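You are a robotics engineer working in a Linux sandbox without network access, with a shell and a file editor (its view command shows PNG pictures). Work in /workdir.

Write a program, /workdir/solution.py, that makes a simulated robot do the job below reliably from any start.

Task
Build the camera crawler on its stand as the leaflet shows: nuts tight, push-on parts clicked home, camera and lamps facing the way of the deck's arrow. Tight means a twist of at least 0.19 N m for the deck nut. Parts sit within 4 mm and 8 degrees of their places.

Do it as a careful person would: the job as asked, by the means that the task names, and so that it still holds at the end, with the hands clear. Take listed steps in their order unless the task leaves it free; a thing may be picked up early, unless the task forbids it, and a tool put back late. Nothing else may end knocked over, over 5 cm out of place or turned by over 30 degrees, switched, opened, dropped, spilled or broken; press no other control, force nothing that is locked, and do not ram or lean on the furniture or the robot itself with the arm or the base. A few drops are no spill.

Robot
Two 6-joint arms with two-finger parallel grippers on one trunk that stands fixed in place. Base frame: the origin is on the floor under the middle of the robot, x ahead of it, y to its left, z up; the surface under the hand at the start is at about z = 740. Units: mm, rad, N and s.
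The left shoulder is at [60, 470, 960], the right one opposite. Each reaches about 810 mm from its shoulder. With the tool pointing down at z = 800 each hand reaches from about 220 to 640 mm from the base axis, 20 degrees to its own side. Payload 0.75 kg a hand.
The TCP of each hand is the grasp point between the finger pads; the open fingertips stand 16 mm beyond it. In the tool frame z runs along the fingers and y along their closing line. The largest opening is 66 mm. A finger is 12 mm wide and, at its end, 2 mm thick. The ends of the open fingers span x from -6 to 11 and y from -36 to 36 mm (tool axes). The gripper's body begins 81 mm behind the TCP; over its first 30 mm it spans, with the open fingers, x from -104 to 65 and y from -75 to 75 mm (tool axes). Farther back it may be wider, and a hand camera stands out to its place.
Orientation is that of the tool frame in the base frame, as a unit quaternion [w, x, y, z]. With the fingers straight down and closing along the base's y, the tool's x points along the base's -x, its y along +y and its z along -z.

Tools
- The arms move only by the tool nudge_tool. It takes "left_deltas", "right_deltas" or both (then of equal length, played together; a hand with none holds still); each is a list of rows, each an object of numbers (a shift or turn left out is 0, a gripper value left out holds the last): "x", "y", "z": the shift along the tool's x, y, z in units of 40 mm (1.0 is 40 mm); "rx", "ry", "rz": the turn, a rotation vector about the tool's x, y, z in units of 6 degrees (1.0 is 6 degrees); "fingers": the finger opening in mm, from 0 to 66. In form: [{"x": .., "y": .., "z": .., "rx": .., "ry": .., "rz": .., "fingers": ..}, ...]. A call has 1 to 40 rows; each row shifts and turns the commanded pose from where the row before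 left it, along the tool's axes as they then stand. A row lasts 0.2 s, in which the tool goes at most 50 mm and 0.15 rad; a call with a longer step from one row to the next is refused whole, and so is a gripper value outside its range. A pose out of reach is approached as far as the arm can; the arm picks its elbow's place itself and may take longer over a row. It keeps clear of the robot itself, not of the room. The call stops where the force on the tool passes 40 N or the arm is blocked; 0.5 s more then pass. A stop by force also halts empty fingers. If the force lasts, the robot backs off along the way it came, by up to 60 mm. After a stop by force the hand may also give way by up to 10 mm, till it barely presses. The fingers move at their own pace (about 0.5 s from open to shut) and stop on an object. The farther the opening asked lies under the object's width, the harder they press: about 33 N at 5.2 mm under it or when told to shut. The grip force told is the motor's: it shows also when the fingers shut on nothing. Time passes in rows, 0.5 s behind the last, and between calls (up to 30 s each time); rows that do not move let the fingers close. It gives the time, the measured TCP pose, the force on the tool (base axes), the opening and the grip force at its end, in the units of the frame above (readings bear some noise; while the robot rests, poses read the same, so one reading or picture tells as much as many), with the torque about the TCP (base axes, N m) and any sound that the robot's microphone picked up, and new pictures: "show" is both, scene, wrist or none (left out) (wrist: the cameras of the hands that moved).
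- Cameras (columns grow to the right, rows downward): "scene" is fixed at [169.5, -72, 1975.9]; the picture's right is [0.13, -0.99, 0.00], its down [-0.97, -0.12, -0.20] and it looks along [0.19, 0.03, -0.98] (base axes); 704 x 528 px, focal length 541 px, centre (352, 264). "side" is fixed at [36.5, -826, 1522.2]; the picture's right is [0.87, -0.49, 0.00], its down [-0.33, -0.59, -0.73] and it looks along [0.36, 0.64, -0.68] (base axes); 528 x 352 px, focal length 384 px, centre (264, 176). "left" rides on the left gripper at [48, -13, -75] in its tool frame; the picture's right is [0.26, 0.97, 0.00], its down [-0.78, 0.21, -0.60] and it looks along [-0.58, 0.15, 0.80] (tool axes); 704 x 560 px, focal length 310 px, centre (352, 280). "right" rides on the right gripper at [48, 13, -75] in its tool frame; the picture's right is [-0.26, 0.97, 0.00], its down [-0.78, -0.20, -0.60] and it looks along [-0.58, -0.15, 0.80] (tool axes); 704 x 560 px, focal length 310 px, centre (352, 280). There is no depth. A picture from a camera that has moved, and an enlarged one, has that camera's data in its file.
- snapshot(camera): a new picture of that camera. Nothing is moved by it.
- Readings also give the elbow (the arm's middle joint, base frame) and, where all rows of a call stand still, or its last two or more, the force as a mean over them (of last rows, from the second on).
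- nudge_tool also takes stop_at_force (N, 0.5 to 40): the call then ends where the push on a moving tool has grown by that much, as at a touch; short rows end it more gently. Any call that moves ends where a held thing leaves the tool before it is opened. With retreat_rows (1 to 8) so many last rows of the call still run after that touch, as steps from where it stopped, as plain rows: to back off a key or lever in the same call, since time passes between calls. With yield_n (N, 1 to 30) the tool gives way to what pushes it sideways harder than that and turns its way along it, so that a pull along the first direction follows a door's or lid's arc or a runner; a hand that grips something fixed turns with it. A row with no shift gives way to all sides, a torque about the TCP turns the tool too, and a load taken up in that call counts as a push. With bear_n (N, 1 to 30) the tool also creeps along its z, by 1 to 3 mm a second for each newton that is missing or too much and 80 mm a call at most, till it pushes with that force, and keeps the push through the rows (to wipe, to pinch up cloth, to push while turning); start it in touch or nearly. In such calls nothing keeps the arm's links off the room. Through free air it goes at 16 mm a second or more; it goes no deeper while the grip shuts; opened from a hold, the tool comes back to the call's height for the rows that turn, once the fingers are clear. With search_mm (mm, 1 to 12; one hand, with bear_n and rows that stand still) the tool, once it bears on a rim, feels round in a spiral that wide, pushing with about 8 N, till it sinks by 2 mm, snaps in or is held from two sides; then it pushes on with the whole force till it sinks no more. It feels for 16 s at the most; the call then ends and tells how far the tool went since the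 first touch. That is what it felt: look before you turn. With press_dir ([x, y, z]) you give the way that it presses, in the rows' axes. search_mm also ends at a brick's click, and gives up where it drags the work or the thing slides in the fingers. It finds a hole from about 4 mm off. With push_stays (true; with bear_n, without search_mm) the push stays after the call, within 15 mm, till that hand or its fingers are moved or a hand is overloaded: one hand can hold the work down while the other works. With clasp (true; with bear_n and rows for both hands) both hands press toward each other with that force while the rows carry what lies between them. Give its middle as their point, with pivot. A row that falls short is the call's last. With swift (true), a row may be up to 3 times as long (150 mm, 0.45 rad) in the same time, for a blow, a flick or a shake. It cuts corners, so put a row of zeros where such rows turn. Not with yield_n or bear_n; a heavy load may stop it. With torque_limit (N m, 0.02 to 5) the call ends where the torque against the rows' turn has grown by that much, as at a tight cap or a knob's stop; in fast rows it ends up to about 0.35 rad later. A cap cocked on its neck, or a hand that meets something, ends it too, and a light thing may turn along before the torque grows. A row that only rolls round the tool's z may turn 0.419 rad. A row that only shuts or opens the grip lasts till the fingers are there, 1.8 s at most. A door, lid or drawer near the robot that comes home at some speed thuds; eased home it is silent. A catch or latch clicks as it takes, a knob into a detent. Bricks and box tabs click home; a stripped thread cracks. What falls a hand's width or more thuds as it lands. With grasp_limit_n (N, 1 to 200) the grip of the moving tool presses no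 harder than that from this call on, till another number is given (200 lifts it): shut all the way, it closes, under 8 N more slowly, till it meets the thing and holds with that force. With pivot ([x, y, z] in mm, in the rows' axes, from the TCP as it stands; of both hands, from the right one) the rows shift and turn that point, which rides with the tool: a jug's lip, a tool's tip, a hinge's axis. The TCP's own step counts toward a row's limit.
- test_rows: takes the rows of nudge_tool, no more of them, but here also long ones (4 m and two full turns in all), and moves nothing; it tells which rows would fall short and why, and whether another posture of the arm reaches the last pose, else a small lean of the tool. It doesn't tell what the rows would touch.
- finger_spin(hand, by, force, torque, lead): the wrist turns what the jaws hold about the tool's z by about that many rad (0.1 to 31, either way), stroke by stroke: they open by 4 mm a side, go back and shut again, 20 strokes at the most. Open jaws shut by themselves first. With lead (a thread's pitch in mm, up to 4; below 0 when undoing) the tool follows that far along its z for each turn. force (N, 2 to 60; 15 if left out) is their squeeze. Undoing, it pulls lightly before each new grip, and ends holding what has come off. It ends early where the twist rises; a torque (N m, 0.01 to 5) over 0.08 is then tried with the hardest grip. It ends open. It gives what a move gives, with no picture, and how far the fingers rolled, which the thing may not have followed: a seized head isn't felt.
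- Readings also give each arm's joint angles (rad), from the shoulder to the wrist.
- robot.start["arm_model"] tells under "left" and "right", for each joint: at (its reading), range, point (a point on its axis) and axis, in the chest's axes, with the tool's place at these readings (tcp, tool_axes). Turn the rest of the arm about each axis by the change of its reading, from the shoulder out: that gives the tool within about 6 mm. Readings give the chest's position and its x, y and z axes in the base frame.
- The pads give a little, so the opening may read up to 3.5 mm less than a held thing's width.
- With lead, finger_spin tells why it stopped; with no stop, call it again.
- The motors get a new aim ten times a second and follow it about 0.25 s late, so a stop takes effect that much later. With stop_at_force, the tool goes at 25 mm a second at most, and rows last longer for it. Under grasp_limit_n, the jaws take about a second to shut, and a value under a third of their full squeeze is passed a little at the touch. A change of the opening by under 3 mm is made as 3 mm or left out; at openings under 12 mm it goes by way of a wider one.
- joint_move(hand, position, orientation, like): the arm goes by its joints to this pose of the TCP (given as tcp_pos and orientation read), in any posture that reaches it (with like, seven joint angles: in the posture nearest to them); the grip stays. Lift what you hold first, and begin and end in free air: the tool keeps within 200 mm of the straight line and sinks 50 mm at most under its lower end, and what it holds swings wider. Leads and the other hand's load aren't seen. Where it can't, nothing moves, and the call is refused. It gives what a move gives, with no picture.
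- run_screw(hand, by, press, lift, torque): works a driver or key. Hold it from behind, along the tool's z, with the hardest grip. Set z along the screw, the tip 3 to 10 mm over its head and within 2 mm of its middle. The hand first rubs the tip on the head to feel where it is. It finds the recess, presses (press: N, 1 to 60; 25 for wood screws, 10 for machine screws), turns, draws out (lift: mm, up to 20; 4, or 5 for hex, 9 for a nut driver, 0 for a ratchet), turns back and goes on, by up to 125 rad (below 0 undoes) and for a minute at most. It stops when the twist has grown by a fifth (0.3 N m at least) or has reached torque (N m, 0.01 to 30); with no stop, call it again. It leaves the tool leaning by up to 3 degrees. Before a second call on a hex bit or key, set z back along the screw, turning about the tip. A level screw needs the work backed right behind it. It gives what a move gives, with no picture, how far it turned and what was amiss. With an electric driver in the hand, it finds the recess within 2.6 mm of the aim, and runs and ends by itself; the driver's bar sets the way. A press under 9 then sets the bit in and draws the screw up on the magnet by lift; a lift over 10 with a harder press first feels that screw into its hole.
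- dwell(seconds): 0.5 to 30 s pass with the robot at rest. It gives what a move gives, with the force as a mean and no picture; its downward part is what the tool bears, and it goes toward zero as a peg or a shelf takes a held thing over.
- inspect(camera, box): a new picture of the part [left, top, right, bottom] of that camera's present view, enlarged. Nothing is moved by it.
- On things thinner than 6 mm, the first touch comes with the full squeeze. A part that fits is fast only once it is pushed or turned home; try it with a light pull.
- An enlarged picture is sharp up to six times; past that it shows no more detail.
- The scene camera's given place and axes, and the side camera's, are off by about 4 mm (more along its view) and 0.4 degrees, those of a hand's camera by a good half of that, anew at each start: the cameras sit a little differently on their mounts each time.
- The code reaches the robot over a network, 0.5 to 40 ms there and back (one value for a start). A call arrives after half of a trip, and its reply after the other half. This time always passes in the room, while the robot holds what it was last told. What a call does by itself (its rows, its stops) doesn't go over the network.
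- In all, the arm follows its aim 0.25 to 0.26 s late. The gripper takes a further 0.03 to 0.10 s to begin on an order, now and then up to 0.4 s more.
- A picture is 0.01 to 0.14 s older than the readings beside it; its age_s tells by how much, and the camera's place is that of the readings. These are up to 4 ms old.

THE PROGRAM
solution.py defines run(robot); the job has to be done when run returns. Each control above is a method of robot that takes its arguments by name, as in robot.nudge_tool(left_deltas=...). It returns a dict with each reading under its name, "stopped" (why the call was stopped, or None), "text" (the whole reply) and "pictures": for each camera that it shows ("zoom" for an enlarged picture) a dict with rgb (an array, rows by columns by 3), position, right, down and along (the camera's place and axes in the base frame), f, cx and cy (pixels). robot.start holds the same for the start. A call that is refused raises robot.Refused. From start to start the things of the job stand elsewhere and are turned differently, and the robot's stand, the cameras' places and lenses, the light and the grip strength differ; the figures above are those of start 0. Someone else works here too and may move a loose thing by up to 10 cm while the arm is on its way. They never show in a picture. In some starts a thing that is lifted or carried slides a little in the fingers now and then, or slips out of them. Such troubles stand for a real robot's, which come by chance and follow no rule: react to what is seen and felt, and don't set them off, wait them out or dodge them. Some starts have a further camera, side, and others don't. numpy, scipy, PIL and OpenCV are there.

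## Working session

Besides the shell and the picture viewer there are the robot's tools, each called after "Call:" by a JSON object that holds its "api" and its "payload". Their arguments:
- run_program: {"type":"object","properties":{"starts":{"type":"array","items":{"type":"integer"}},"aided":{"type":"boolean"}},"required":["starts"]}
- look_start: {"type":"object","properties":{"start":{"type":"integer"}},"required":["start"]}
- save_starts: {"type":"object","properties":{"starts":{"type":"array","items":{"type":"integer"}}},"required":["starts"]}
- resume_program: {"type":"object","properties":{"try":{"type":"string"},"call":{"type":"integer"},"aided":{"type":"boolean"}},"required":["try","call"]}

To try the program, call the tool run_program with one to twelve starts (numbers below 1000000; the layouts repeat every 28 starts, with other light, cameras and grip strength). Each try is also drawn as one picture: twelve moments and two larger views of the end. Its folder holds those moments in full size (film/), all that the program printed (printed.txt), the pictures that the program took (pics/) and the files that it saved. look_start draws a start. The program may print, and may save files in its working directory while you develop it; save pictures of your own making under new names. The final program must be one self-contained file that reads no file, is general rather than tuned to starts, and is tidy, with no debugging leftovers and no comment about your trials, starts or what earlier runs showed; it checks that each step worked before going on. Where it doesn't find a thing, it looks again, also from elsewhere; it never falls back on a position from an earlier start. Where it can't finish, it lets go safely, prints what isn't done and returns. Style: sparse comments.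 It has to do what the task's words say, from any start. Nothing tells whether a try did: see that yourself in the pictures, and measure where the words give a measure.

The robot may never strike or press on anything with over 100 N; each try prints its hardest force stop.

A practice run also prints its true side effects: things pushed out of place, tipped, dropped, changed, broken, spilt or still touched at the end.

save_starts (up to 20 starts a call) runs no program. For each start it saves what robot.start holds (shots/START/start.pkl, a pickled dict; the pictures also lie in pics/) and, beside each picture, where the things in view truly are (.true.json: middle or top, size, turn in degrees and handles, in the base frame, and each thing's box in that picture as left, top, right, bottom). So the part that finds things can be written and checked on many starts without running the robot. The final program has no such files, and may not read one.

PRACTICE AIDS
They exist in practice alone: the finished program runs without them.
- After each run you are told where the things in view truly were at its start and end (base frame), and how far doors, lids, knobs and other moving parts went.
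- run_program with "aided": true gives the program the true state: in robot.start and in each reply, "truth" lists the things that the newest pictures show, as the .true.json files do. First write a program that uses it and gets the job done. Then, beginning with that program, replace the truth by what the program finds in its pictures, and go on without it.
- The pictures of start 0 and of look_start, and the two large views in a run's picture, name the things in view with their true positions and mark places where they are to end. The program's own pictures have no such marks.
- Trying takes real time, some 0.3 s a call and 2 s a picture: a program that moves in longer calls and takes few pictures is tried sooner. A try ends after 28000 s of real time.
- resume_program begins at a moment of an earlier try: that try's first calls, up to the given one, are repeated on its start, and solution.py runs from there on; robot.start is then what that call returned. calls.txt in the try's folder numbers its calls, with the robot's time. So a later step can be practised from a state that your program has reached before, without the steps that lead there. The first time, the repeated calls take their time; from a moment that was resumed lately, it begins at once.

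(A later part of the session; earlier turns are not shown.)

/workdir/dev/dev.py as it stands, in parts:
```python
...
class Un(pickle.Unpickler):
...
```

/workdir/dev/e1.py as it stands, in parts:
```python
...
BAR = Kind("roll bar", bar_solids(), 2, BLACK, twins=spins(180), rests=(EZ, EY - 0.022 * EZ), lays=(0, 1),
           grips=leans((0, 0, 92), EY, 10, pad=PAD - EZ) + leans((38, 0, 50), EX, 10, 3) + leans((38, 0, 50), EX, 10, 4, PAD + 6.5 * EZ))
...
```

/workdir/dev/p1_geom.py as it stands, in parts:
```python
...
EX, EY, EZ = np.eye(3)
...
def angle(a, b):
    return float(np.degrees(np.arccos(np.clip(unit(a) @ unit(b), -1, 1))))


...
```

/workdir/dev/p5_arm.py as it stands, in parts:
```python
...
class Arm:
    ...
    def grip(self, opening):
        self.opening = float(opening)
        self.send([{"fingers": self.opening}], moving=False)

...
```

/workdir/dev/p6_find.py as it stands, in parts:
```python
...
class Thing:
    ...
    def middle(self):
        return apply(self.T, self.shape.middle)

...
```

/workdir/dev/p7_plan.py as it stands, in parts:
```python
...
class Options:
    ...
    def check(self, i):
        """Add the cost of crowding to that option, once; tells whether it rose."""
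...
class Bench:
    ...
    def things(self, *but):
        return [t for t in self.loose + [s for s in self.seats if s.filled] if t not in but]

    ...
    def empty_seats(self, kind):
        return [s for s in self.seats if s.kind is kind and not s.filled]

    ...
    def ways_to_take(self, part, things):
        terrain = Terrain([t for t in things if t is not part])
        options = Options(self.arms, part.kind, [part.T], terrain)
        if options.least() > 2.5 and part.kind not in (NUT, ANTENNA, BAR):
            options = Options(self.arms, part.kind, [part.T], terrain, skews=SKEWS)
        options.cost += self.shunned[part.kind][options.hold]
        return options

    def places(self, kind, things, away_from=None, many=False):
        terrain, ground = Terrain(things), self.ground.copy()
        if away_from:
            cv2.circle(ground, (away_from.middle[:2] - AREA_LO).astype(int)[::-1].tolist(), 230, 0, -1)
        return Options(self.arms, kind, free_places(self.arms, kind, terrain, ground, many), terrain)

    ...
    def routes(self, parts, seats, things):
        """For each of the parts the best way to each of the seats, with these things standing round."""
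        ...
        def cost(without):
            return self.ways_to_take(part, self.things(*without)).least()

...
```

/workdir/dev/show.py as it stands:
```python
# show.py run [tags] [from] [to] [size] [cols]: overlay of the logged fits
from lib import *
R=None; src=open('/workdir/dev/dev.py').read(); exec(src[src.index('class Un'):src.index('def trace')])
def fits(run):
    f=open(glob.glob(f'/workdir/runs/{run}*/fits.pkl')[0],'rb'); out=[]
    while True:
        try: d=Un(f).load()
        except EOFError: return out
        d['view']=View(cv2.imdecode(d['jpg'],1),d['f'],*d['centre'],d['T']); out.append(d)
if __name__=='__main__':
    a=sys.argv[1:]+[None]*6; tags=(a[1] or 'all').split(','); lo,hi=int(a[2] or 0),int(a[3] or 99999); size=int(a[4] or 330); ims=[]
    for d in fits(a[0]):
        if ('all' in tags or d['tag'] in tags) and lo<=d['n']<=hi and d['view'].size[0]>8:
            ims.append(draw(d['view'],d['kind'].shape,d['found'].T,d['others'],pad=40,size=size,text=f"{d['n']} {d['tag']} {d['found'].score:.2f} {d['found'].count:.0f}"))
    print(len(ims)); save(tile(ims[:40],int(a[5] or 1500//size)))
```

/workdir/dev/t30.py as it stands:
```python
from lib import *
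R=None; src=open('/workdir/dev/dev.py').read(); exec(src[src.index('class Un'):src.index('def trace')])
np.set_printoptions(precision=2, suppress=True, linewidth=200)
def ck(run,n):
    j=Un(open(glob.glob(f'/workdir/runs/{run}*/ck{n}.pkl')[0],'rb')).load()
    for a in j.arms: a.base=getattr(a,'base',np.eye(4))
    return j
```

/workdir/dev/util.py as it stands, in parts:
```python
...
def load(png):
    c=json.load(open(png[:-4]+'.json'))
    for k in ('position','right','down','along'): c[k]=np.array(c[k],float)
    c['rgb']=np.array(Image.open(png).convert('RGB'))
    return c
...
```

```bash
cd /workdir/dev; cat p6_find.py
```

```text
# ---------------------------------------------------------------- finding things

AREA_LO, AREA_HI = np.array([190, -720]), np.array([900, 940])
TRUNK_FRONT, TRUNK_TOP = 174, 900
HUE = np.array([0.1, 0.17, 0.15, 0.09, 0.05, 0.13, 0.055, 0.05, 0.09, 0.04, 0.07])
LIGHT = np.array([(70, 190), (35, 140), (45, 200), (50, 170), (45, 135), (60, 185), (75, 195), (32, 105), (8, 66),
                  (178, 255), (60, 255)])


def relief(shape, T):
    """The corner cell and the heights of the shape's top on a 1 mm grid."""
    corners = apply(T, shape.corners.reshape(-1, 3))
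    lo, hi = np.floor(corners.min(0)[:2]).astype(int), np.ceil(corners.max(0)[:2]).astype(int) + 1
    heights = np.full(hi - lo, TABLE, np.float32)
    for s, box_corners in zip(shape.solids, corners.reshape(-1, 8, 3)):
        a, b = np.floor(box_corners.min(0)[:2]).astype(int), np.ceil(box_corners.max(0)[:2]).astype(int) + 1
        x, y = np.mgrid[a[0]:b[0], a[1]:b[1]]
        eye, down = apply(inv(T), np.stack([x, y, np.full(x.shape, 2000)], -1)), -T[2, :3]
        slope = s.planes[:, :3] @ down + 1e-9
        t = -(eye @ s.planes[:, :3].T + s.planes[:, 3]) / slope
        enter, leave = t[..., slope < 0].max(-1, initial=0), t[..., slope > 0].min(-1, initial=1e6)
        if s.axis:
            w = unit(s.axis[1] - s.axis[0])
            o, e = np.cross(eye - s.axis[0], w), np.cross(down, w) + 1e-6
            disc = (o @ e) ** 2 - e @ e * ((o * o).sum(-1) - s.radius ** 2)
            root = np.sqrt(np.maximum(disc, 0))
            enter, leave = np.maximum(enter, (-o @ e - root) / (e @ e)), np.minimum(leave, (root - o @ e) / (e @ e))
        patch = heights[a[0] - lo[0]:b[0] - lo[0], a[1] - lo[1]:b[1] - lo[1]]
        np.maximum(patch, np.where(enter < leave, 2000 - enter, 0), out=patch)
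    return lo, heights


class Terrain:
    """The heights of things on the table, on a 1 mm grid."""

    def __init__(self, things):
        self.heights = np.full(AREA_HI - AREA_LO, TABLE, np.float32)
        self.wider = {0: self.heights}
        for thing in things:
            if thing.relief is None or not np.allclose(thing.relief[0], thing.T, atol=2e-3):
                thing.relief = thing.T, *relief(thing.shape, thing.T)
            corner, heights = thing.relief[1] - AREA_LO, thing.relief[2]
            a, b = np.maximum(corner, 0), np.minimum(corner + heights.shape, self.heights.shape)
            if (b > a).all():
                patch, (i, j), (k, m) = self.heights[a[0]:b[0], a[1]:b[1]], a - corner, b - corner
                np.maximum(patch, heights[i:k, j:m], out=patch)

    def under(self, points, margin=0):
        if margin not in self.wider:
            disc = cv2.getStructuringElement(cv2.MORPH_ELLIPSE, (2 * margin + 1,) * 2)
            self.wider[margin] = cv2.dilate(self.heights, disc)
        return lookup(self.wider[margin], points)

    def room(self, points, margin=0):
        """How high the lowest of the points stands over what lies within the margin of it, be that the robot's trunk."""
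        return (points[..., 2] - np.where(points[..., 0] < TRUNK_FRONT + margin / 2, TRUNK_TOP, self.under(points, margin))).min(-1)


def lookup(grid, points):
    cell = np.clip((points[..., :2] - AREA_LO + 0.5).astype(int), 0, np.array(grid.shape) - 1)
    return grid[cell[..., 0], cell[..., 1]]


def slid(kind, T, eye, rise):
    """The pose moved along the line of sight from eye till it has risen so far."""
    sight = apply(T, kind.shape.middle) - eye
    return frame(sight * rise / min(sight[2], -0.4 * norm(sight))) @ T


def restings(kind, T, terrain, eye, degrees):
    """The resting pose next to T, on the line of sight from eye, on each level of the ground there."""
    up = min((rest[2, :3] @ S[:3, :3].T for rest in kind.rests for S in kind.twins), key=lambda u: -u @ T[2, :3])
    if angle(up, T[2, :3]) > degrees:
        return []
    middle = apply(T, kind.shape.middle)
    T = frame(middle, align(T[:3, :3] @ up, EZ)) @ frame(-middle) @ T
    points = apply(T, kind.shape.skin)
    low = points[:, 2].min()
    levels, counts = np.unique(terrain.under(points[points[:, 2] < low + 1]).round(), return_counts=True)
    return [slid(kind, T, eye, level - low) for level in levels[np.argsort(-counts)[:2]] if abs(level - low) < 14]


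def settled(kind, T, terrain, eye):
    """The resting pose next to T where the thing lies on level ground, else T."""
    for rest in restings(kind, T, terrain, eye, 14):
        points = apply(rest, kind.shape.skin)
        if np.ptp(terrain.under(points[points[:, 2] < points[:, 2].min() + 1], 2)) < 1 and terrain.room(points) > -0.5:
            return rest
    return T


def fit_lying(view, kind, T, terrain, others, mm):
    """Fit a thing that lies about, and most likely lies level."""
    def search(T, prior, mm):
        return seek(view, kind.shape, T, prior, others, mm, (0, -12, 12) if mm > 8 else (0,))

    eye, found = view.T[:3, 3], search(T, spread((mm, mm, 5), 8), mm)
    points = apply(found.T, kind.shape.skin)
    sunk = np.percentile(terrain.under(points) - points[:, 2], 97)
    rests = [(S, 3) for S in restings(kind, found.T, terrain, eye, 25)]
    rests += [(S, mm) for S in restings(kind, T, terrain, eye, 14) if found.score < 0.55 or kind is NUT]
    level = max((search(S, spread((mm, mm, 0.5), (0.5, 0.5, 5)), mm) for S, mm in rests), key=lambda f: f.score, default=None)
    if level and level.score > (0.7 if sunk > 2.5 else 0.9) * found.score:
        return level
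    return found._replace(T=slid(kind, found.T, eye, np.clip(sunk, 0, 3)))


def paint_odds(rgb):
    """For each pixel, the log odds of each paint against the bare ground, and how much it looks like the table."""
    rgb = rgb.astype(np.float32)
    hue, light = tint(rgb), np.log(rgb.mean(-1) + 1)

    def like(centre, width, lo, hi, glare=0.0):
        centre = centre * np.clip(hue @ centre / (centre @ centre), 1 - glare, 1)[..., None]
        off = ((hue - centre) ** 2).sum(-1) / width ** 2 + (light - np.clip(light, np.log(lo), np.log(hi))) ** 2 / 0.01
        return (1 + off / 6) ** -4

    table = like(tint(TABLE_GREY), 0.035, 112, 176)
    likes = [like(TINTS[p], HUE[p], *LIGHT[p], 0.35 * (p <= GREEN)) for p in range(len(HUE))]
    ground = table + likes[WOOD] + 0.25 * like(tint(TABLE_GREY), 0.04, 80, 120)
    odds = [np.log((a + 0.04) / ((table if p == WOOD else ground) + 0.04)) for p, a in enumerate(likes)]
    odds[METAL] = np.maximum(odds[METAL], 0.2)
    return np.clip(np.dstack(odds), -2, 2.5).astype(np.float32), table


def marked(view, kind, T, others=()):
    """From -1 to 1: whether the kind's mark shows where this pose puts it; 0 where the view can't tell."""
    if kind not in MARKS:
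        return 0.0
    normal, inside, beside, _ = MARKS[kind]
    facing = unit(apply(inv(T), view.T[:3, 3]) - inside.mean(0)) @ normal
    colours = []
    for points in (inside, beside):
        c = apply(inv(view.T) @ T, points + normal)
        seen = view.shows(apply(T, points), 2) & (cast([(kind.shape, T), *others], view.T, c / c[:, 2:])[0] > c[:, 2] - 2)
        if facing < 0.12 or seen.mean() < 0.3:
            return 0.0
        colours.append(view.sample(view.pixels(apply(T, points[seen]))).mean(0) + 15)
    contrast = np.log(colours[0][0] / colours[1][0]) * (1 if kind in (BATTERY, RECEIVER) else -1)
    if kind is LAMP:
        contrast = 1.5 * (0.38 - tint(colours[0])[1])
    return float(np.clip(contrast / 0.16 - 1, -1, 1) * min(1, facing / 0.35))


def lookalikes(kind, T):
    return [T] + [T @ S for S in (MARKS[kind].lookalikes if kind in MARKS else ())]


class Thing:
    """Something on the table; votes gather the evidence for each of its lookalike poses."""

    on_stand = None

    def __init__(self, kind, T):
        self.kind, self.shape, self.T, self.relief = kind, kind.shape, T, None
        self.votes = np.zeros(len(lookalikes(kind, T)))

    @property
    def middle(self):
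        return apply(self.T, self.shape.middle)

    @property
    def sure(self):
        return self.votes[0] > self.votes[1:].max(initial=-9) + 0.75

    def vote(self, view, others=(), terrain=None):
        """Weigh the lookalike poses by the view and take the likeliest; given the terrain, the thing lies on it."""
        def laid(T):
            return fit_lying(view, self.kind, settled(self.kind, T, terrain, view.T[:3, 3]), terrain, others, 4)

        poses = lookalikes(self.kind, self.T)
        if len(poses) > 1:
            evidence = np.zeros(len(poses))
            if terrain and self.kind is LAMP:
                poses, scores, _, _ = zip(*map(laid, poses))
                evidence = 5 * (np.array(scores) - max(scores))
            evidence += [marked(view, self.kind, T, others) for T in poses]
            self.votes += min(1.0, 0.4 / view.grain(self.middle)) * evidence
            best = int(self.votes.argmax())
            self.T, self.votes = poses[best], np.roll(self.votes, -best)
            if terrain and best:
                self.T = laid(self.T).T


Find = namedtuple("Find", "merit T")


class Finder:
    """Finds things in a white-balanced view, given those that are known already and points where there are none."""

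    def __init__(self, view, known, ghosts=()):
        self.view, self.known = view, []
        self.small = view.shrunk(1.8 / view.grain(view.on_level(view.size / 2, TABLE)))
        self.odds, table = paint_odds(self.small.rgb)
        v, u = np.indices(table.shape) + 0.5
        ground = self.small.on_level(np.dstack([u, v]), TABLE)[..., :2]
        self.within_reach = np.min([np.linalg.norm(ground - shoulder(side)[:2], axis=2) for side in SIDES], 0) < 770
        self.bare = ((table > 0.12) & ((ground > AREA_LO) & (ground < AREA_HI)).all(-1)).astype(np.uint8)
        labels, stats = cv2.connectedComponentsWithStats(cv2.morphologyEx(self.bare, cv2.MORPH_OPEN, np.ones((5, 5))))[1:3]
        large = (stats[:, 4] > 0.15 * stats[1:, 4].max(initial=1))[labels] & (labels > 0)
        self.top = np.zeros_like(self.bare)
        if large.any():
            cv2.fillConvexPoly(self.top, cv2.convexHull(cv2.findNonZero(large.astype(np.uint8))), 1)
        self.open = (cv2.dilate(self.top, np.ones((25, 25))) > 0) & (self.small.render(view.hidden) == ANY)
        for point in ghosts:
            self.open &= np.linalg.norm(np.dstack([u, v]) - self.small.pixels(point), axis=2) > 14
        self.rims = cv2.erode(self.top, np.ones((5, 5))) == 0
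        self.odds[self.rims] *= np.where(np.arange(len(HUE)) < WOOD, 0.5, 0).astype(np.float32)
        blue = cv2.morphologyEx((self.odds[..., BLUE] > np.where(self.rims, 0.8, 1.6)).astype(np.uint8), cv2.MORPH_CLOSE, np.ones((7, 7)))
        for contour in cv2.findContours(blue, cv2.RETR_EXTERNAL, cv2.CHAIN_APPROX_SIMPLE)[0]:
            if cv2.contourArea(contour) * 1.8 ** 2 > 6500:
                cloth = cv2.fillConvexPoly(0 * blue, cv2.convexHull(contour), 1)
                self.open[cv2.dilate(cloth, np.ones((7, 7))) > 0] = self.top[cv2.dilate(cloth, np.ones((61, 61))) > 0] = 0
        for thing in known:
            self.accept(thing)

    def ground(self):
        """Where the bare table and what stands on it are, on the terrain's grid."""
        x, y = np.mgrid[AREA_LO[0]:AREA_HI[0], AREA_LO[1]:AREA_HI[1]]
        uv = self.small.pixels(np.dstack([x, y, np.full(x.shape, TABLE)])).astype(np.float32)
        return cv2.remap(self.top, uv, None, cv2.INTER_NEAREST)

    def accept(self, thing):
        self.known.append(thing)
        covered = (self.small.render([(thing.shape, thing.T)]) != ANY).astype(np.uint8)
        if thing.kind in (RACK, BOARD):
            self.odds[covered > 0, WOOD] = 0
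            line = outline(self.small, thing.shape, thing.T)
            u, v = self.small.pixels(apply(thing.T, line.points)).astype(int).T
            covered[:] = 0
            covered[v, u] = 1
        else:
            self.open &= cv2.dilate(covered, np.ones((21, 21) if thing.kind is LEAFLET else (3, 3))) == 0
        self.rims |= cv2.dilate(covered, np.ones((5, 5))) > 0

    def reopen(self):
        """Search also where the known things don't look as they should."""
        paints = self.small.render([(t.shape, t.T) for t in self.known if t.kind not in FIXTURES] + self.view.hidden)
        odd = (paints < METAL) & (np.take_along_axis(self.odds, np.minimum(paints, METAL)[..., None], 2)[..., 0] < 0)
        odd = cv2.dilate(cv2.morphologyEx(odd.astype(np.uint8), cv2.MORPH_OPEN, np.ones((4, 4))), np.ones((9, 9))) > 0
        self.open, self.rims = self.open | odd, self.rims & ~odd

    def peaks(self, signal, size, most):
        signal = cv2.GaussianBlur(signal * self.open, (0, 0), size)
        found, first = [], signal.max()
        while len(found) < most and signal.max() > 0.25 * first:
            found.append(cv2.minMaxLoc(signal)[3])
            cv2.circle(signal, found[-1], max(int(3.2 * size), 8), 0, -1)
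        return np.array(found).reshape(-1, 2) + 0.5

    def seeds(self, kind, most):
        """The likeliest pixels for that kind, by its key paint."""
        size = {WHEEL: 7, CAMERA: 5, BAR: 3, ANTENNA: 3}.get(kind, kind.shape.reach / 6)
        return self.peaks(np.maximum(self.odds[..., kind.key], 0), size, most)

    def nut_seeds(self, most):
        """The likeliest pixels for a nut's hole, a dark spot in a grey disc, and for a nut on its side, by mere contrast."""
        rgb = cv2.GaussianBlur(self.small.rgb.astype(np.float32), (0, 0), 0.7)
        light = np.log(rgb.mean(2) + 10)
        disc = light - 2 * np.linalg.norm(tint(rgb), axis=2)
        ring = np.min([np.roll(disc, step, (0, 1)) for step in ((0, 4), (0, -4), (4, 0), (-4, 0), *grid((-3, 3), (-3, 3)))], 0)
        return (self.peaks(np.maximum(ring - light, 0) * self.within_reach, 0.6, most),
                self.peaks(np.abs(light - cv2.GaussianBlur(light, (0, 0), 3)) * ~self.rims * self.within_reach, 3.6, most + 3))

    def support(self, kind, T):
        """From 0 to 1: how well the paints are where this pose puts them."""
        paints = self.small.render([(kind.shape, T)])
        v, u = np.nonzero(paints != ANY)
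        return float((self.odds[v, u, paints[v, u]] * self.open[v, u]).sum()) * self.small.grain(T[:3, 3]) ** 2

    def guesses(self, kind, seed):
        """Poses near the seed, best first, from matching the kind's silhouettes in paint."""
        reach, middle = kind.shape.reach, self.small.on_level(seed, TABLE + 15)
        k = max(1, round(min(reach / 16, 9) / self.small.grain(middle)))
        r = int(1.15 * reach / self.small.grain(middle) / k) + 1
        paints = np.unique(kind.shape.paint)
        corner = seed.astype(int) - 2 * r * k
        v, u = (np.clip(corner[i] + np.arange(4 * r * k), 0, self.small.size[i] - 1) for i in (1, 0))
        window = self.odds[np.ix_(v, u, paints)] * self.open[np.ix_(v, u)][..., None]
        window = window.reshape(4 * r, k, 4 * r, k, -1).mean((1, 3))
        lens = View(np.zeros((2 * r, 2 * r, 3)), self.small.f / k, *((self.small.centre - corner) / k - r), self.small.T)
        yaws = range(-24, 25, 6) if kind in FIXTURES else range(0, 360, 15)
        found = []
        for n, rest in enumerate(kind.rests):
            ground = self.small.on_level(seed, TABLE + 4 + apply(rest, kind.shape.middle)[2]) * (1, 1, 0) + (0, 0, TABLE + 4)
            tried = []
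            for yaw in yaws:
                T = frame(ground) @ turn(EZ, yaw) @ rest
                if tried and (np.abs((T @ kind.twins)[:, None, :3, :3] - tried).max((2, 3)) < 0.02).any():
                    continue
                tried.append(T[:3, :3])
                mask = (lens.render([(kind.shape, T)])[..., None] == paints).astype(np.float32)
                _, best, _, at = cv2.minMaxLoc(cv2.matchTemplate(window, mask, cv2.TM_CCORR))
                c = apply(T, kind.shape.middle)
                found.append(Find(best * (1 - 0.01 * n), frame(lens.on_level(lens.pixels(c) + at - r, c[2]) - c) @ T))
        return sorted(found, key=lambda f: -f.merit)

    def lay(self, kind, T, terrain):
        """The pose slid along the line of sight till it lies on the terrain."""
        for _ in range(2):
            points = apply(T, kind.shape.skin)
            sunk = np.sort(terrain.under(points) - points[:, 2])[-4] if kind not in FIXTURES else TABLE - T[2, 3]
            T = slid(kind, T, self.view.T[:3, 3], sunk)
        return T

    def refine(self, kind, T, mm):
        others = [(t.shape, t.T) for t in self.known if t.kind not in FIXTURES and norm(t.middle - T[:3, 3]) < 250]
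        flat = kind in (*FIXTURES, STAND)
        prior = spread((15, 15, 0.1), (0.05, 0.05, 8)) if flat else spread((10, 10, 2), 3 if kind is NUT else 9)
        return seek(self.view.shrunk(kind.shape.reach / 150 / self.view.grain(T[:3, 3])), kind.shape, T, prior, others + self.view.hidden, mm,
                    (-5, 0, 5) if kind in (STAND, CHASSIS, DECK) else (0,))

    def shortlist(self, kind, count, thorough):
        """Rough poses that are worth fitting."""
        if kind is NUT:
            holes, spots = ([frame(self.small.on_level(seed, TABLE + z) - (0, 0, z)) for seed in seeds]
                            for z, seeds in zip((25, 15), self.nut_seeds(count + 2)))
            return ([T @ way for T in holes + spots * thorough for way in kind.rests[::2]]
                    + [T @ S @ kind.rests[1] for T in spots * thorough for S in spins(20)])
        seeds = self.seeds(kind, count + (kind is RACK if kind in FIXTURES else 3 + 3 * thorough))
        if kind is RACK:
            seeds = sorted(seeds, key=lambda seed: self.small.on_level(seed, TABLE)[1])[:1]
        pools = [self.guesses(kind, seed) for seed in seeds]
        poses = []
        for pool in pools:
            picked = []
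            for merit, T in pool:
                if merit < max(0.75 * pool[0].merit, 0.35 * max(p[0].merit for p in pools)) or len(picked) > len(kind.rests):
                    break
                if all(norm(gap(kind.twin_near(T, S), S) * (1, 1, 1, 50, 50, 50)) > 20 for S in picked):
                    picked.append(T)
            poses += picked
        return poses

    def take(self, kind, count, poses, mm, lenient=False):
        """Fit the poses and accept up to count of them."""
        pool, things = [], []
        for T in poses:
            F = self.refine(kind, T, mm)
            least = (0.12 if kind in FIXTURES else 0.6 if kind is NUT else 0.3) * (1 if not lenient else 0.85 if kind is NUT else 0.7)
            if F.score > least and F.count > 35 * (kind is NUT):
                merit = (F.score - 0.8 * least) * F.count * (1 if kind is NUT else self.support(kind, F.T))
                pool += [Find(merit * (1 + 0.45 * marked(self.view, kind, S)), S) for S in lookalikes(kind, F.T)]
        for merit, T in sorted(pool, key=lambda f: -f.merit):
            thing = Thing(kind, T)
            uv = self.small.pixels(apply(T, kind.shape.skin)).clip(0, self.small.size - 1).astype(int)
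            if len(things) < count and merit > 0.3 * max(f.merit for f in pool) > 0 and (kind in FIXTURES or self.open[uv[:, 1], uv[:, 0]].mean() > 0.5):
                things.append(thing)
                self.accept(thing)
        return things

    def find(self, kind, count):
        """Up to count new things of that kind."""
        fixtures = [t for t in self.known if t.kind in FIXTURES]
        places = [t.T @ T for t in fixtures if t.kind is RACK for T in RACK_PLACES.get(kind, ())]
        places = [T for T in places if all(t.kind is not kind or norm(t.T[:3, 3] - T[:3, 3]) > 15 for t in self.known)]
        things = self.take(kind, count, places, 5)
        terrain = Terrain([t for t in self.known if t.kind in (*FIXTURES, STAND) or t.on_stand is not None])
        for thorough in (False, False, True):
            if len(things) < count:
                poses = [self.lay(kind, T, terrain) for T in self.shortlist(kind, count - len(things), thorough)]
                things += self.take(kind, count - len(things), poses, 10 + kind.shape.reach / 15, thorough)
        for thing in things if kind not in FIXTURES else ():
            thing.T = settled(kind, thing.T, terrain, self.view.T[:3, 3])
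        return things
```

```bash
cd /workdir/dev; cat > t63.py <<'EOF'
from t30 import *
import time
def fits(run):
    f=open(glob.glob(f'/workdir/runs/{run}*/fits.pkl')[0],'rb')
    while True:
        try: yield Un(f).load()
        except EOFError: return
b=ck('043_start1019',1382)
F={d['n']:d for d in fits('043_start1019') if d['tag']=='look'}
bars=[t for t in b.parts if t.kind is BAR]
bars[0].T=F[1387]['found'].T; bars[1].T=F[1401]['found'].T
print(bars[0].T, bars[1].T)
def tl(T): return round(angle(T[:3,2],-EZ))
def show(name,o):
    for i in range(len(o.cost)): o.check(i)
    k=np.flatnonzero(np.isfinite(o.cost)); print(name,len(o.cost),len(k),sorted({(int(o.arm[i]),int(o.grip[i])) for i in k}) if len(k)<50 else '')
    return k
for t in bars:
    st=b.ways_to_take(t,b.things()); k=show('start',st); print([(int(st.grip[i]),tl(st.tool[i]),round(st.cost[i],1)) for i in k])
    x=b.empty_seats(BAR)[0]
    for many in (False,True):
        P=b.places(BAR,b.things(t),many=many); k=show('places',P)
        spots={}
        for i in k: spots.setdefault((tuple(P.part[i][:3,3].round(-2)[:2].tolist()), int(P.part[i][2,2]>0.5)),set()).add(int(P.arm[i]))
        print(spots)
    print(b.routes([t],[x],b.things()))
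print([(t.kind.name,t.middle.round()) for t in b.loose])
EOF
timeout 550 python t63.py 2>&1 | cut -c1-1200
```

```text
[[  -0.55   -0.02   -0.84  461.72]
 [  -0.84   -0.      0.55 -119.79]
 [  -0.01    1.     -0.01  756.62]
 [   0.      0.      0.      1.  ]] [[   0.99    0.07    0.09  492.18]
 [   0.1    -0.08   -0.99 -125.67]
 [  -0.06    0.99   -0.09  754.37]
 [   0.      0.      0.      1.  ]]
start 65 37 [(0, 124), (0, 125), (0, 126), (0, 127), (0, 138), (0, 139), (0, 140), (0, 141), (0, 143), (1, 48), (1, 49), (1, 96), (1, 97), (1, 98), (1, 99), (1, 100), (1, 101), (1, 114), (1, 115), (1, 116), (1, 117), (1, 118), (1, 119), (1, 120), (1, 121), (1, 122), (1, 123), (1, 124), (1, 125), (1, 126), (1, 127), (1, 138), (1, 139), (1, 140), (1, 141), (1, 142), (1, 143)]
[(124, 31, np.float64(4.9)), (125, 31, np.float64(5.2)), (126, 46, np.float64(6.6)), (127, 46, np.float64(5.6)), (138, 46, np.float64(7.8)), (139, 46, np.float64(7.9)), (140, 31, np.float64(4.6)), (141, 31, np.float64(4.8)), (143, 16, np.float64(5.5)), (114, 44, np.float64(6.4)), (115, 44, np.float64(6.3)), (116, 29, np.float64(4.7)), (117, 29, np.float64(4.6)), (118, 14, np.float64(4.2)), (119, 14, np.float64(4.2)), (120, 1, np.float64(4.1)), (121, 1, np.float64(4.0)), (122, 16, np.float64(4.2)), (123, 16, np.float64(4.2)), (124, 31, np.float64(4.7)), (125, 31, np.float64(4.7)), (126, 46, np.float64(6.4)), (127, 46, np.float64(5.5)), (48, 1, np.float64(11.6)), (49, 1, np.float64(11.7)), (96, 1, np.float64(4.0)), (97, 1, np.float64(4.1)), (98, 14, np.float64(4.2)), (99, 14, np.float64(4.2)), (100, 29, np.float64(5.0)), (101, 29, np.float64(4.9)), (138, 46, np.float64(6.5)), (139, 46, np.float64(6.4)), (140, 31, np.float64(4.7)), (141, 31, np.float64(4.7)), (142, 16, np.float64(4.2)), (143, 16, np.float64(4.2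))]
places 3786 2632 
{((400.0, -200.0), 1): {0, 1}, ((400.0, -300.0), 0): {0, 1}, ((500.0, 200.0), 1): {0}, ((500.0, 300.0), 0): {0}, ((400.0, 200.0), 0): {0}, ((500.0, 200.0), 0): {0}, ((600.0, 200.0), 0): {0}, ((600.0, 300.0), 0): {0}, ((600.0, 200.0), 1): {0}, ((400.0, 600.0), 1): {0}, ((400.0, 600.0), 0): {0}, ((400.0, 500.0), 0): {0}, ((500.0, 600.0), 0): {0}, ((400.0, -200.0), 0): {1}, ((300.0, -200.0), 0): {1}, ((300.0, -300.0), 0): {1}, ((600.0, -200.0), 1): {1}, ((600.0, -200.0), 0): {1}, ((600.0, -300.0), 0): {1}, ((700.0, -200.0), 0): {1}, ((700.0, -200.0), 1): {1}, ((700.0, -300.0), 0): {1}, ((800.0, -300.0), 0): {1}, ((800.0, -200.0), 0): {1}, ((800.0, -200.0), 1): {1}}
places 14537 9238 
{((400.0, -200.0), 1): {0, 1}, ((400.0, -200.0), 0): {0, 1}, ((300.0, -200.0), 0): {0, 1}, ((400.0, -300.0), 0): {0, 1}, ((500.0, 200.0), 1): {0}, ((500.0, 300.0), 0): {0}, ((400.0, 300.0), 0): {0}, ((400.0, 200.0), 0): {0}, ((500.0, 200.0), 0): {0}, ((600.0, 200.0), 0): {0}, ((600.0, 300.0), 0): {0}, ((600.0, 200.0), 1): {0}, ((700.0, 200.0), 0): {0}, ((500.0, 700.0), 1): {0}, ((500.0, 700.0), 0): {0}, ((400.0, 700.0), 0): {0}, ((400.0, 600.0), 0): {0}, ((500.0, 600.0), 0): {0}, ((400.0, 700.0), 1): {0}, ((400.0, 600.0), 1): {0}, ((400.0, 500.0), 0): {0}, ((600.0, 600.0), 0): {0}, ((600.0, 700.0), 0): {0}, ((600.0, 600.0), 1): {0}, ((600.0, 700.0), 1): {0}, ((300.0, -300.0), 0): {1}, ((600.0, -200.0), 1): {1}, ((600.0, -200.0), 0): {1}, ((600.0, -300.0), 0): {1}, ((700.0, -200.0), 0): {1}, ((700.0, -200.0), 1): {1}, ((700.0, -300.0), 0): {1}, ((800.0, -100.0), 1): {1}, ((800.0, -200.0), 0): {1}, ((800.0, -300.0), 0): {1}}
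[[None]]
start 33 33 [(1, 48), (1, 49), (1, 50), (1, 51), (1, 52), (1, 53), (1, 90), (1, 92), (1, 93), (1, 94), (1, 95), (1, 96), (1, 97), (1, 98), (1, 99), (1, 100), (1, 101), (1, 102), (1, 103), (1, 118), (1, 119), (1, 120), (1, 121), (1, 122), (1, 123), (1, 124), (1, 125), (1, 127), (1, 138), (1, 140), (1, 141), (1, 142), (1, 143)]
[(118, 11, np.float64(4.8)), (119, 11, np.float64(5.2)), (120, 6, np.float64(4.1)), (121, 6, np.float64(4.1)), (122, 20, np.float64(4.4)), (123, 20, np.float64(4.3)), (124, 35, np.float64(4.9)), (125, 35, np.float64(4.9)), (127, 50, np.float64(6.8)), (48, 6, np.float64(3.1)), (49, 6, np.float64(3.1)), (50, 11, np.float64(3.1)), (51, 11, np.float64(3.2)), (52, 25, np.float64(3.5)), (53, 25, np.float64(3.6)), (90, 50, np.float64(5.8)), (92, 35, np.float64(3.9)), (93, 35, np.float64(3.9)), (94, 20, np.float64(3.3)), (95, 20, np.float64(3.4)), (96, 6, np.float64(4.1)), (97, 6, np.float64(4.1)), (98, 11, np.float64(4.1)), (99, 11, np.float64(4.2)), (100, 25, np.float64(4.5)), (101, 25, np.float64(4.6)), (102, 40, np.float64(9.9)), (103, 40, np.float64(6.4)), (138, 50, np.float64(5.8)), (140, 35, np.float64(4.9)), (141, 35, np.float64(4.9)), (142, 20, np.float64(4.3)), (143, 20, np.float64(4.4))]
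places 5916 4241 
{((400.0, -200.0), 1): {0, 1}, ((500.0, 200.0), 1): {0}, ((500.0, 300.0), 0): {0}, ((400.0, 200.0), 0): {0}, ((500.0, 200.0), 0): {0}, ((400.0, 600.0), 1): {0}, ((400.0, 600.0), 0): {0}, ((400.0, 500.0), 0): {0}, ((500.0, 600.0), 0): {0}, ((600.0, 200.0), 0): {0}, ((600.0, 300.0), 0): {0}, ((600.0, 200.0), 1): {0}, ((400.0, -200.0), 0): {1}, ((300.0, -200.0), 0): {1}, ((300.0, -300.0), 0): {1}, ((400.0, -300.0), 0): {1}, ((500.0, -200.0), 1): {1}, ((500.0, -200.0), 0): {1}, ((500.0, -300.0), 0): {1}, ((600.0, -300.0), 0): {1}, ((600.0, -200.0), 0): {1}, ((600.0, -200.0), 1): {1}}
places 21890 14866 
{((400.0, -200.0), 1): {0, 1}, ((400.0, -200.0), 0): {0, 1}, ((400.0, -300.0), 0): {0, 1}, ((500.0, 200.0), 1): {0}, ((500.0, 300.0), 0): {0}, ((400.0, 300.0), 0): {0}, ((400.0, 200.0), 0): {0}, ((500.0, 200.0), 0): {0}, ((600.0, 200.0), 0): {0}, ((600.0, 300.0), 0): {0}, ((600.0, 200.0), 1): {0}, ((500.0, 700.0), 1): {0}, ((500.0, 700.0), 0): {0}, ((400.0, 700.0), 0): {0}, ((400.0, 600.0), 0): {0}, ((500.0, 600.0), 0): {0}, ((400.0, 700.0), 1): {0}, ((400.0, 600.0), 1): {0}, ((400.0, 500.0), 0): {0}, ((600.0, 600.0), 0): {0}, ((600.0, 700.0), 0): {0}, ((600.0, 600.0), 1): {0}, ((600.0, 700.0), 1): {0}, ((300.0, -200.0), 0): {1}, ((300.0, -300.0), 0): {1}, ((500.0, -300.0), 0): {1}, ((500.0, -200.0), 0): {1}, ((500.0, -200.0), 1): {1}, ((600.0, -200.0), 0): {1}, ((600.0, -300.0), 0): {1}, ((600.0, -200.0), 1): {1}, ((700.0, -300.0), 0): {1}, ((700.0, -200.0), 0): {1}}
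[[None]]
[('leaflet', array([773., 334., 872.])), ('parts rack', array([495.,   3., 756.])), ('board', array([494., 614., 749.])), ('stand', array([431., 350., 768.])), ('roll bar', array([421., -93., 756.])), ('roll bar', array([ 497., -174.,  750.]))]
```

```bash
cd /workdir/dev; cat sh2.py | cut -c1-220; python sh2.py 043_start1019 look 1401-1403 640 2 30
```

```text
# sh2.py run tags n1,n2-n3 size cols pad
from show import *
a=sys.argv[1:]; ns=set()
for p in a[2].split(','): q=list(map(int,p.split('-'))); ns|=set(range(q[0],q[-1]+1))
size=int(a[3]); ims=[]
for d in fits(a[0]):
    if d['n'] in ns and d['view'].size[0]>8 and (a[1]=='all' or d['tag'] in a[1].split(',')):
        ims.append(draw(d['view'],d['kind'].shape,d['found'].T,d['others'],pad=int(a[5]) if len(a)>5 else 60,size=size,text=f"{d['n']} {d['tag']} {d['found'].score:.2f} {d['found'].count:.0f}"))
print(len(ims)); save(tile(ims[:36],int(a[4])))
2
```

```bash
cd /workdir/dev; cat p2_vision.py
```

```text
# ---------------------------------------------------------------- pictures

ORANGE, RED, YELLOW, GREEN, MOSS, BLUE, WOOD, SLATE, BLACK, WHITE, METAL, FINGER, ANY = range(13)
COLOURS = np.array([(215, 125, 68), (165, 47, 45), (200, 158, 40), (72, 145, 88), (75, 110, 95), (80, 112, 190),
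                    (180, 158, 120), (72, 74, 81), (38, 38, 40), (210, 209, 207), (150, 151, 157), (25, 25, 25),
                    (140, 140, 140)], np.float32)
TABLE_GREY = np.array([150, 155, 162], np.float32)
TOLERANCE = np.array([0.3, 0.36, 0.28, 0.26, 0.2, 0.3, 0.2, 0.22, 0.26, 0.2, 0.4, 0.3, 9], np.float32)
TINT = np.array([[0.707, -0.707, 0], [0.408, 0.408, -0.816]], np.float32).T


def tint(rgb):
    return rgb @ TINT / (rgb.mean(-1, keepdims=True) + 12)


TINTS = tint(COLOURS)


class View:
    """A picture with its camera; T is the camera's pose (x right, y down, z along)."""

    def __init__(self, rgb, f, cx, cy, T):
        self.rgb, self.f, self.centre, self.T = rgb, f, np.array([cx, cy]), T
        self.size, self.hidden = np.array(rgb.shape[1::-1]), []

    @classmethod
    def of(cls, picture, gains=1.0):
        u, _, vt = np.linalg.svd(np.array([picture[k] for k in ("right", "down", "along")], float).T)
        return cls(picture["rgb"], picture["f"], picture["cx"], picture["cy"], frame(picture["position"], u @ vt)).tinted(gains)

    def tinted(self, gains):
        self.rgb = np.clip(self.rgb * np.float32(gains) + 0.5, 0, 255).astype(np.uint8)
        self.__dict__.pop("smooth", None)
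        return self

    @cached_property
    def smooth(self):
        return cv2.GaussianBlur(cv2.cvtColor(self.rgb, cv2.COLOR_RGB2RGBA).astype(np.float32), (0, 0), 0.7)

    def cut(self, point, mm):
        """The part of the view within so many mm of that point."""
        uv, r = self.pixels(point), mm / self.grain(point)
        lo = np.clip(uv - r, 0, self.size - 8).astype(int)
        hi = np.clip(uv + r, lo + 8, self.size).astype(int)
        return View(self.rgb[lo[1]:hi[1], lo[0]:hi[0]], self.f, *(self.centre - lo), self.T)

    def rays(self, uv):
        uv = np.asarray(uv, float)
        return np.concatenate([(uv - self.centre) / self.f, np.ones_like(uv[..., :1])], -1)

    def render(self, things):
        """The paint that each pixel shows of these (shape, pose) pairs."""
        paints = np.full(self.rgb.shape[:2], ANY)
        depths = np.full(paints.shape, np.inf)
        for shape, T in things:
            uv = self.pixels(apply(T, shape.corners.reshape(-1, 3)))
            (u0, v0), (u1, v1) = (np.clip(a, 0, self.size).astype(int) for a in (uv.min(0), uv.max(0) + 1))
            v, u = np.mgrid[v0:v1, u0:u1].reshape(2, -1)
            depth, paint, _ = shape.cast(inv(self.T) @ T, self.rays(np.c_[u, v] + 0.5))
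            k = depth < depths[v, u]
            depths[v[k], u[k]], paints[v[k], u[k]] = depth[k], paint[k]
        return paints

    def shrunk(self, k):
        if k < 1.25:
            return self
        rgb = cv2.resize(self.rgb, None, fx=1 / k, fy=1 / k, interpolation=cv2.INTER_AREA)
        view = View(rgb, self.f / k, *(self.centre / k), self.T)
        view.hidden = self.hidden
        return view

    def pixels(self, points):
        c = apply(inv(self.T), points)
        return self.centre + self.f * c[..., :2] / np.maximum(c[..., 2:], 1)

    def grain(self, point):
        """Millimetres a pixel at that point."""
        return max(apply(inv(self.T), point)[2], 20) / self.f

    def shows(self, point, margin=0):
        uv = self.pixels(point)
        return ((uv > margin) & (uv < self.size - margin)).all(-1)

    def on_level(self, uv, z):
        d = self.rays(uv) @ self.T[:3, :3].T
        return self.T[:3, 3] + d * (z - self.T[2, 3]) / d[..., 2:]

    def sample(self, uv):
        flat = (uv - 0.5).astype(np.float32).reshape(len(uv), -1, 2)
        out = cv2.remap(self.smooth, flat, None, cv2.INTER_LINEAR, borderMode=cv2.BORDER_REPLICATE)
        return out[..., :3].reshape(*uv.shape[:-1], 3)


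def cast(things, eye, rays):
    """Depth, paint and normal of the nearest of (shape, pose) pairs along each ray of a camera at eye."""
    depth, paint, normal = np.full(len(rays), 1e4), np.full(len(rays), ANY), np.tile(eye[2, :3], (len(rays), 1))
    if len(rays):
        lo, hi, back = rays.min(0)[:2], rays.max(0)[:2], inv(eye)
        for shape, T in things:
            T = back @ T
            c = apply(T, shape.middle)
            if c[2] > 1.5 * shape.reach:
                uv = c[:2] / c[2]
                if norm(uv - np.clip(uv, lo, hi)) > shape.reach * (1 + norm(uv)) / (c[2] - shape.reach):
                    continue
            d, p, n = shape.cast(T, rays)
            k = d < depth
            depth[k], paint[k], normal[k] = d[k], p[k], n[k]
    return depth, paint, normal


Outline = namedtuple("Outline", "points across paints shades weight")


def crests(edges, eye):
    """Where the edge points appear from eye: round edges and tubes show their outermost line."""
    sight = unit(eye - edges[:, :3])
    side = unit(np.cross(edges[:, 3:6], sight))
    n1, n2, rounding, radius = edges[:, 6:9], edges[:, 9:12], edges[:, 12:13], edges[:, 13:]
    facing = 1 * ((n1 * sight).sum(1) > 0) + ((n2 * sight).sum(1) > 0)
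    facing[radius[:, 0] != 0] = 1
    out = np.where(radius != 0, side * np.sign(radius), unit(n1 + n2))
    sharp = edges[:, :3] + side * radius
    crest = np.where((facing == 1)[:, None], side * np.sign((side * out).sum(1))[:, None], out)
    return sharp + rounding * (crest - n1 - n2), sharp + 0.06 * out, side, facing, np.abs((edges[:, 3:6] * sight).sum(1))


def outline(view, shape, T, others=(), most=900):
    """The shape's edge points that the view should show, with the paint and brightness on either side."""
    C = inv(view.T) @ T
    points, outside, side, facing, lean = crests(shape.edges, inv(C)[:3, 3])
    c = apply(C, outside)
    k = np.flatnonzero((facing > 0) & (c[:, 2] > 15) & (lean < 0.97) & view.shows(apply(T, points), 4))
    k = k[np.unique(np.linspace(0, len(k) - 1, min(len(k), 2 * most)).astype(int))] if len(k) else k
    things = [(shape, T), *others]
    k = k[cast(things, view.T, c[k] / c[k, 2:])[0] > c[k, 2] - 0.8]
    across = unit((side[k] @ C[:3, :3].T)[:, :2])
    rays, step = c[k] / c[k, 2:], np.c_[across, np.zeros(len(k))] * 1.3 / view.f
    depth, paints, normals = (a.reshape(2, len(k), *a.shape[1:]) for a in cast(things, view.T, np.r_[rays - step, rays + step]))
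    glancing = np.abs((normals * unit(rays)).sum(-1)) < 0.25
    paints = np.where(glancing & (paints == BLUE), ANY, paints)
    crease = (normals[0] * normals[1]).sum(1) < 0.85
    jump = np.abs(depth[0] - depth[1]) > 4 + 8 * c[k, 2] / view.f
    weight = np.where(paints[0] != paints[1], 1.0, np.where(crease, 0.6, 0.3 * jump))
    weight *= np.where((facing[k] == 2) & (shape.edges[k, 12] > 0), 0.4, 1) * (paints != FINGER).all(0)
    weight *= np.sqrt(1 - lean[k] ** 2)
    shades = COLOURS.mean(1)[paints] * (0.68 + 0.32 * normals @ view.T[2, :3])
    keep = weight > 0
    return Outline(points[k][keep], across[keep], paints.T[keep], shades.T[keep], weight[keep])


def likeness(line, a, b):
    """From 0 to 1: how much the colours a and b, on the two sides of each edge point, look like that edge."""
    la, lb = a.mean(-1), b.mean(-1)
    ta, tb = tint(a), tint(b)
    step = (lb - la) / (0.5 * (la + lb) + 20)
    contrast = np.sqrt(step ** 2 + 2 * ((tb - ta) ** 2).sum(-1))
    score = contrast ** 2 / (contrast ** 2 + 0.1 ** 2)

    def match(t, paint):
        own = TINTS[paint][:, None]
        own = own * np.clip((t * own).sum(-1) / ((own * own).sum(-1) + 1e-6), 0.75, 1)[..., None]
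        return np.exp(-0.5 * (((t - own) ** 2).sum(-1) / TOLERANCE[paint][:, None] ** 2) ** 2)

    pa, pb = line.paints.T
    for own, other, t in ((pa, pb, ta), (pb, pa, tb)):
        score *= 0.06 + 0.94 * match(t, own)
        score *= 1 - 0.85 * ((own != other) & (other <= BLUE))[:, None] * match(t, other) * (1 - match(t, own) * (own != ANY)[:, None])
    expected = np.log(line.shades[:, 1] / line.shades[:, 0])
    shiny, vivid = (line.paints == METAL).any(1), (line.paints <= BLUE).any(1) & (pa != pb)
    sure = np.clip((np.abs(expected) - np.where(shiny | vivid, 0.8, 0.2)) * 3, 0, 0.9)
    return score * (1 - sure[:, None] * (step * np.sign(expected)[:, None] < 0)), contrast


def edge_choices(view, line, T, span):
    """For each edge point the three best edges across it: their offsets in pixels and their likeness."""
    uv = view.pixels(apply(T, line.points))
    t = np.arange(-span - 2, span + 3.0)
    along = line.across[:, ::-1] * (1, -1)
    at = uv[:, None] + t[:, None] * line.across[:, None]
    strip = sum(view.sample(at + s * along[:, None]) for s in (-1.2, 0, 1.2)) / 3
    slope = np.linalg.norm(strip[:, 2:] - strip[:, :-2], axis=2)
    left, mid, right = slope[:, :-2], slope[:, 1:-1], slope[:, 2:]
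    score = likeness(line, strip[:, :-4], strip[:, 4:])[0] * ((mid >= left) & (mid > right))
    offset = t[2:-2] + np.clip(0.5 * (left - right) / np.minimum(left - 2 * mid + right, -1e-6), -0.5, 0.5)
    best = np.argsort(-score, axis=1)[:, :3]
    return (uv * line.across).sum(1)[:, None] + np.take_along_axis(offset, best, 1), np.take_along_axis(score, best, 1)


def best_shift(view, line, T, span):
    """The shift in pixels at which the outline fits best, and how well."""
    k = np.unique(np.linspace(0, len(line.weight) - 1, 160).astype(int))
    line = Outline(*(a[k] for a in line))
    steps = np.array([s for s in itertools.product(range(-span, span + 1), repeat=2) if norm(s) <= span + 0.5], float)
    at = view.pixels(apply(T, line.points))[:, None] + steps
    score = line.weight @ likeness(line, *(view.sample(at + s * line.across[:, None]) for s in (-1.1, 1.1)))[0]
    score /= line.weight.sum()
    best = np.argmax(score * (1 - 0.15 * (steps ** 2).sum(1) / span ** 2))
    return steps[best], float(score[best])


def spread(mm, degrees):
    """Information matrix of a pose known to so many mm and degrees (one value each, or one per axis)."""
    return np.diag(1 / np.r_[np.ones(3) * mm, np.ones(3) * degrees * DEG] ** 2)


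Fit = namedtuple("Fit", "T score count info")


def fit(views, shape, T, prior, others=(), spans=(6, 3, 2), start=None):
    """Refine the pose by the shape's edges in the views; prior is the information that T itself carries."""
    guess, T = T, T if start is None else start
    score, count, info = 0.0, 0.0, prior
    for span in spans:
        seen = []
        for view in views:
            line = outline(view, shape, T, others(view) if callable(others) else others)
            if len(line.weight) > 3:
                seen.append((view, line, *edge_choices(view, line, T, span)))
        if not seen:
            return Fit(T, 0.0, 0.0, prior)
        for width in np.geomspace(span * 0.7, max(span * 0.25, 0.6), 4):
            info, pull, hits, count = prior.copy(), prior @ gap(T, guess), 0.0, 0.0
            for view, line, places, scores in seen:
                world = apply(T, line.points)
                c = apply(inv(view.T), world)
                misses = places - (view.pixels(world) * line.across).sum(1)[:, None]
                odds = scores * np.exp(-0.5 * (misses / width) ** 2)
                pick = odds.argmax(1)[:, None]
                miss, w = np.take_along_axis(misses, pick, 1)[:, 0], odds.max(1) * line.weight
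                g = np.c_[line.across, -(line.across * c[:, :2]).sum(1) / c[:, 2]] * view.f / c[:, 2:] @ view.T[:3, :3].T
                J = np.c_[g, np.cross(world - T[:3, 3], g)]
                trust = w / (1 + len(w) / 150) / (width ** 2 + (0.25 / view.grain(T[:3, 3])) ** 2)
                info += J.T @ (J * trust[:, None])
                pull += J.T @ (miss * trust)
                slack = max(1.0, 0.5 / view.grain(T[:3, 3]))
                hits += line.weight @ (scores * np.exp(-0.5 * (misses / slack) ** 2)).max(1)
                count += line.weight.sum()
            T = moved(T, np.linalg.solve(info, pull))
            score = hits / count
    return Fit(T, float(score), float(count), info)


def seek(view, shape, T, prior, others, mm, turns=(0,), depths=(0,)):
    """Like fit, from a guess that may be so many mm off; turns and depths are further guesses along the line of sight."""
    middle = apply(T, shape.middle)
    view = view.cut(middle, 1.5 * shape.reach + 2 * mm + 10)
    fine, sight = view.grain(middle), unit(middle - view.T[:3, 3])
    rough = view.shrunk(mm / 11 / fine)
    grain, best = rough.grain(middle), Fit(T, 0.0, 0.0, prior)
    for degrees, depth in itertools.product(turns, depths):
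        start = frame(middle + sight * depth, rot(sight * degrees * DEG)) @ shift(*-middle) @ T
        line = outline(rough, shape, start, others)
        if len(line.weight) > 7:
            step = best_shift(rough, line, start, int(np.ceil(mm / grain)))[0]
            start = moved(start, np.r_[rough.T[:3, :2] @ step * grain, 0, 0, 0])
            best = max(best, fit([rough], shape, T, prior, others, (4, 3), start), key=lambda f: f.score)
    while best.count and grain > 1.2 * fine:
        grain = max(grain / 2.5, fine)
        best = fit([view.shrunk(grain / fine)], shape, T, prior, others, (5, 3), best.T)
    return best


def white_balance(view):
    """Gains that give the table its usual grey."""
    x, y = np.mgrid[330:680:5, -450:700:5].reshape(2, -1)
    points = np.c_[x, y, np.full(len(x), TABLE)]
    points = points[view.shows(points, 3)]
    if len(points) < 200:
        return np.ones(3)
    rgb = view.sample(view.pixels(points))
    rgb = rgb[np.linalg.norm(tint(rgb) - tint(TABLE_GREY), axis=1) < 0.17]
    if len(rgb) < 100:
        return np.ones(3)
    level = rgb.mean(1)
    return TABLE_GREY / np.median(rgb[level > 0.6 * np.percentile(level, 85)], axis=0)


def mosaic(whole, tiles):
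    """One large view made of enlarged pictures from the same camera."""
    k = tiles[0].f / whole.f
    rgb = cv2.resize(whole.rgb, None, fx=k, fy=k, interpolation=cv2.INTER_LINEAR)
    for tile in tiles:
        a = tiles[0].f / tile.f
        M = np.c_[np.eye(2) * a, k * whole.centre - 0.5 - a * (tile.centre - 0.5)]
        where = cv2.warpAffine(np.full(tile.rgb.shape[:2], 255, np.uint8), M, rgb.shape[1::-1]) == 255
        part = cv2.warpAffine(tile.rgb, M, rgb.shape[1::-1], flags=cv2.INTER_CUBIC, borderMode=cv2.BORDER_REPLICATE)[where]
        rgb[where] = np.clip(part * (rgb[where].mean(0) / part.mean(0)), 0, 255)
    return View(rgb, whole.f * k, *(whole.centre * k), whole.T)
```

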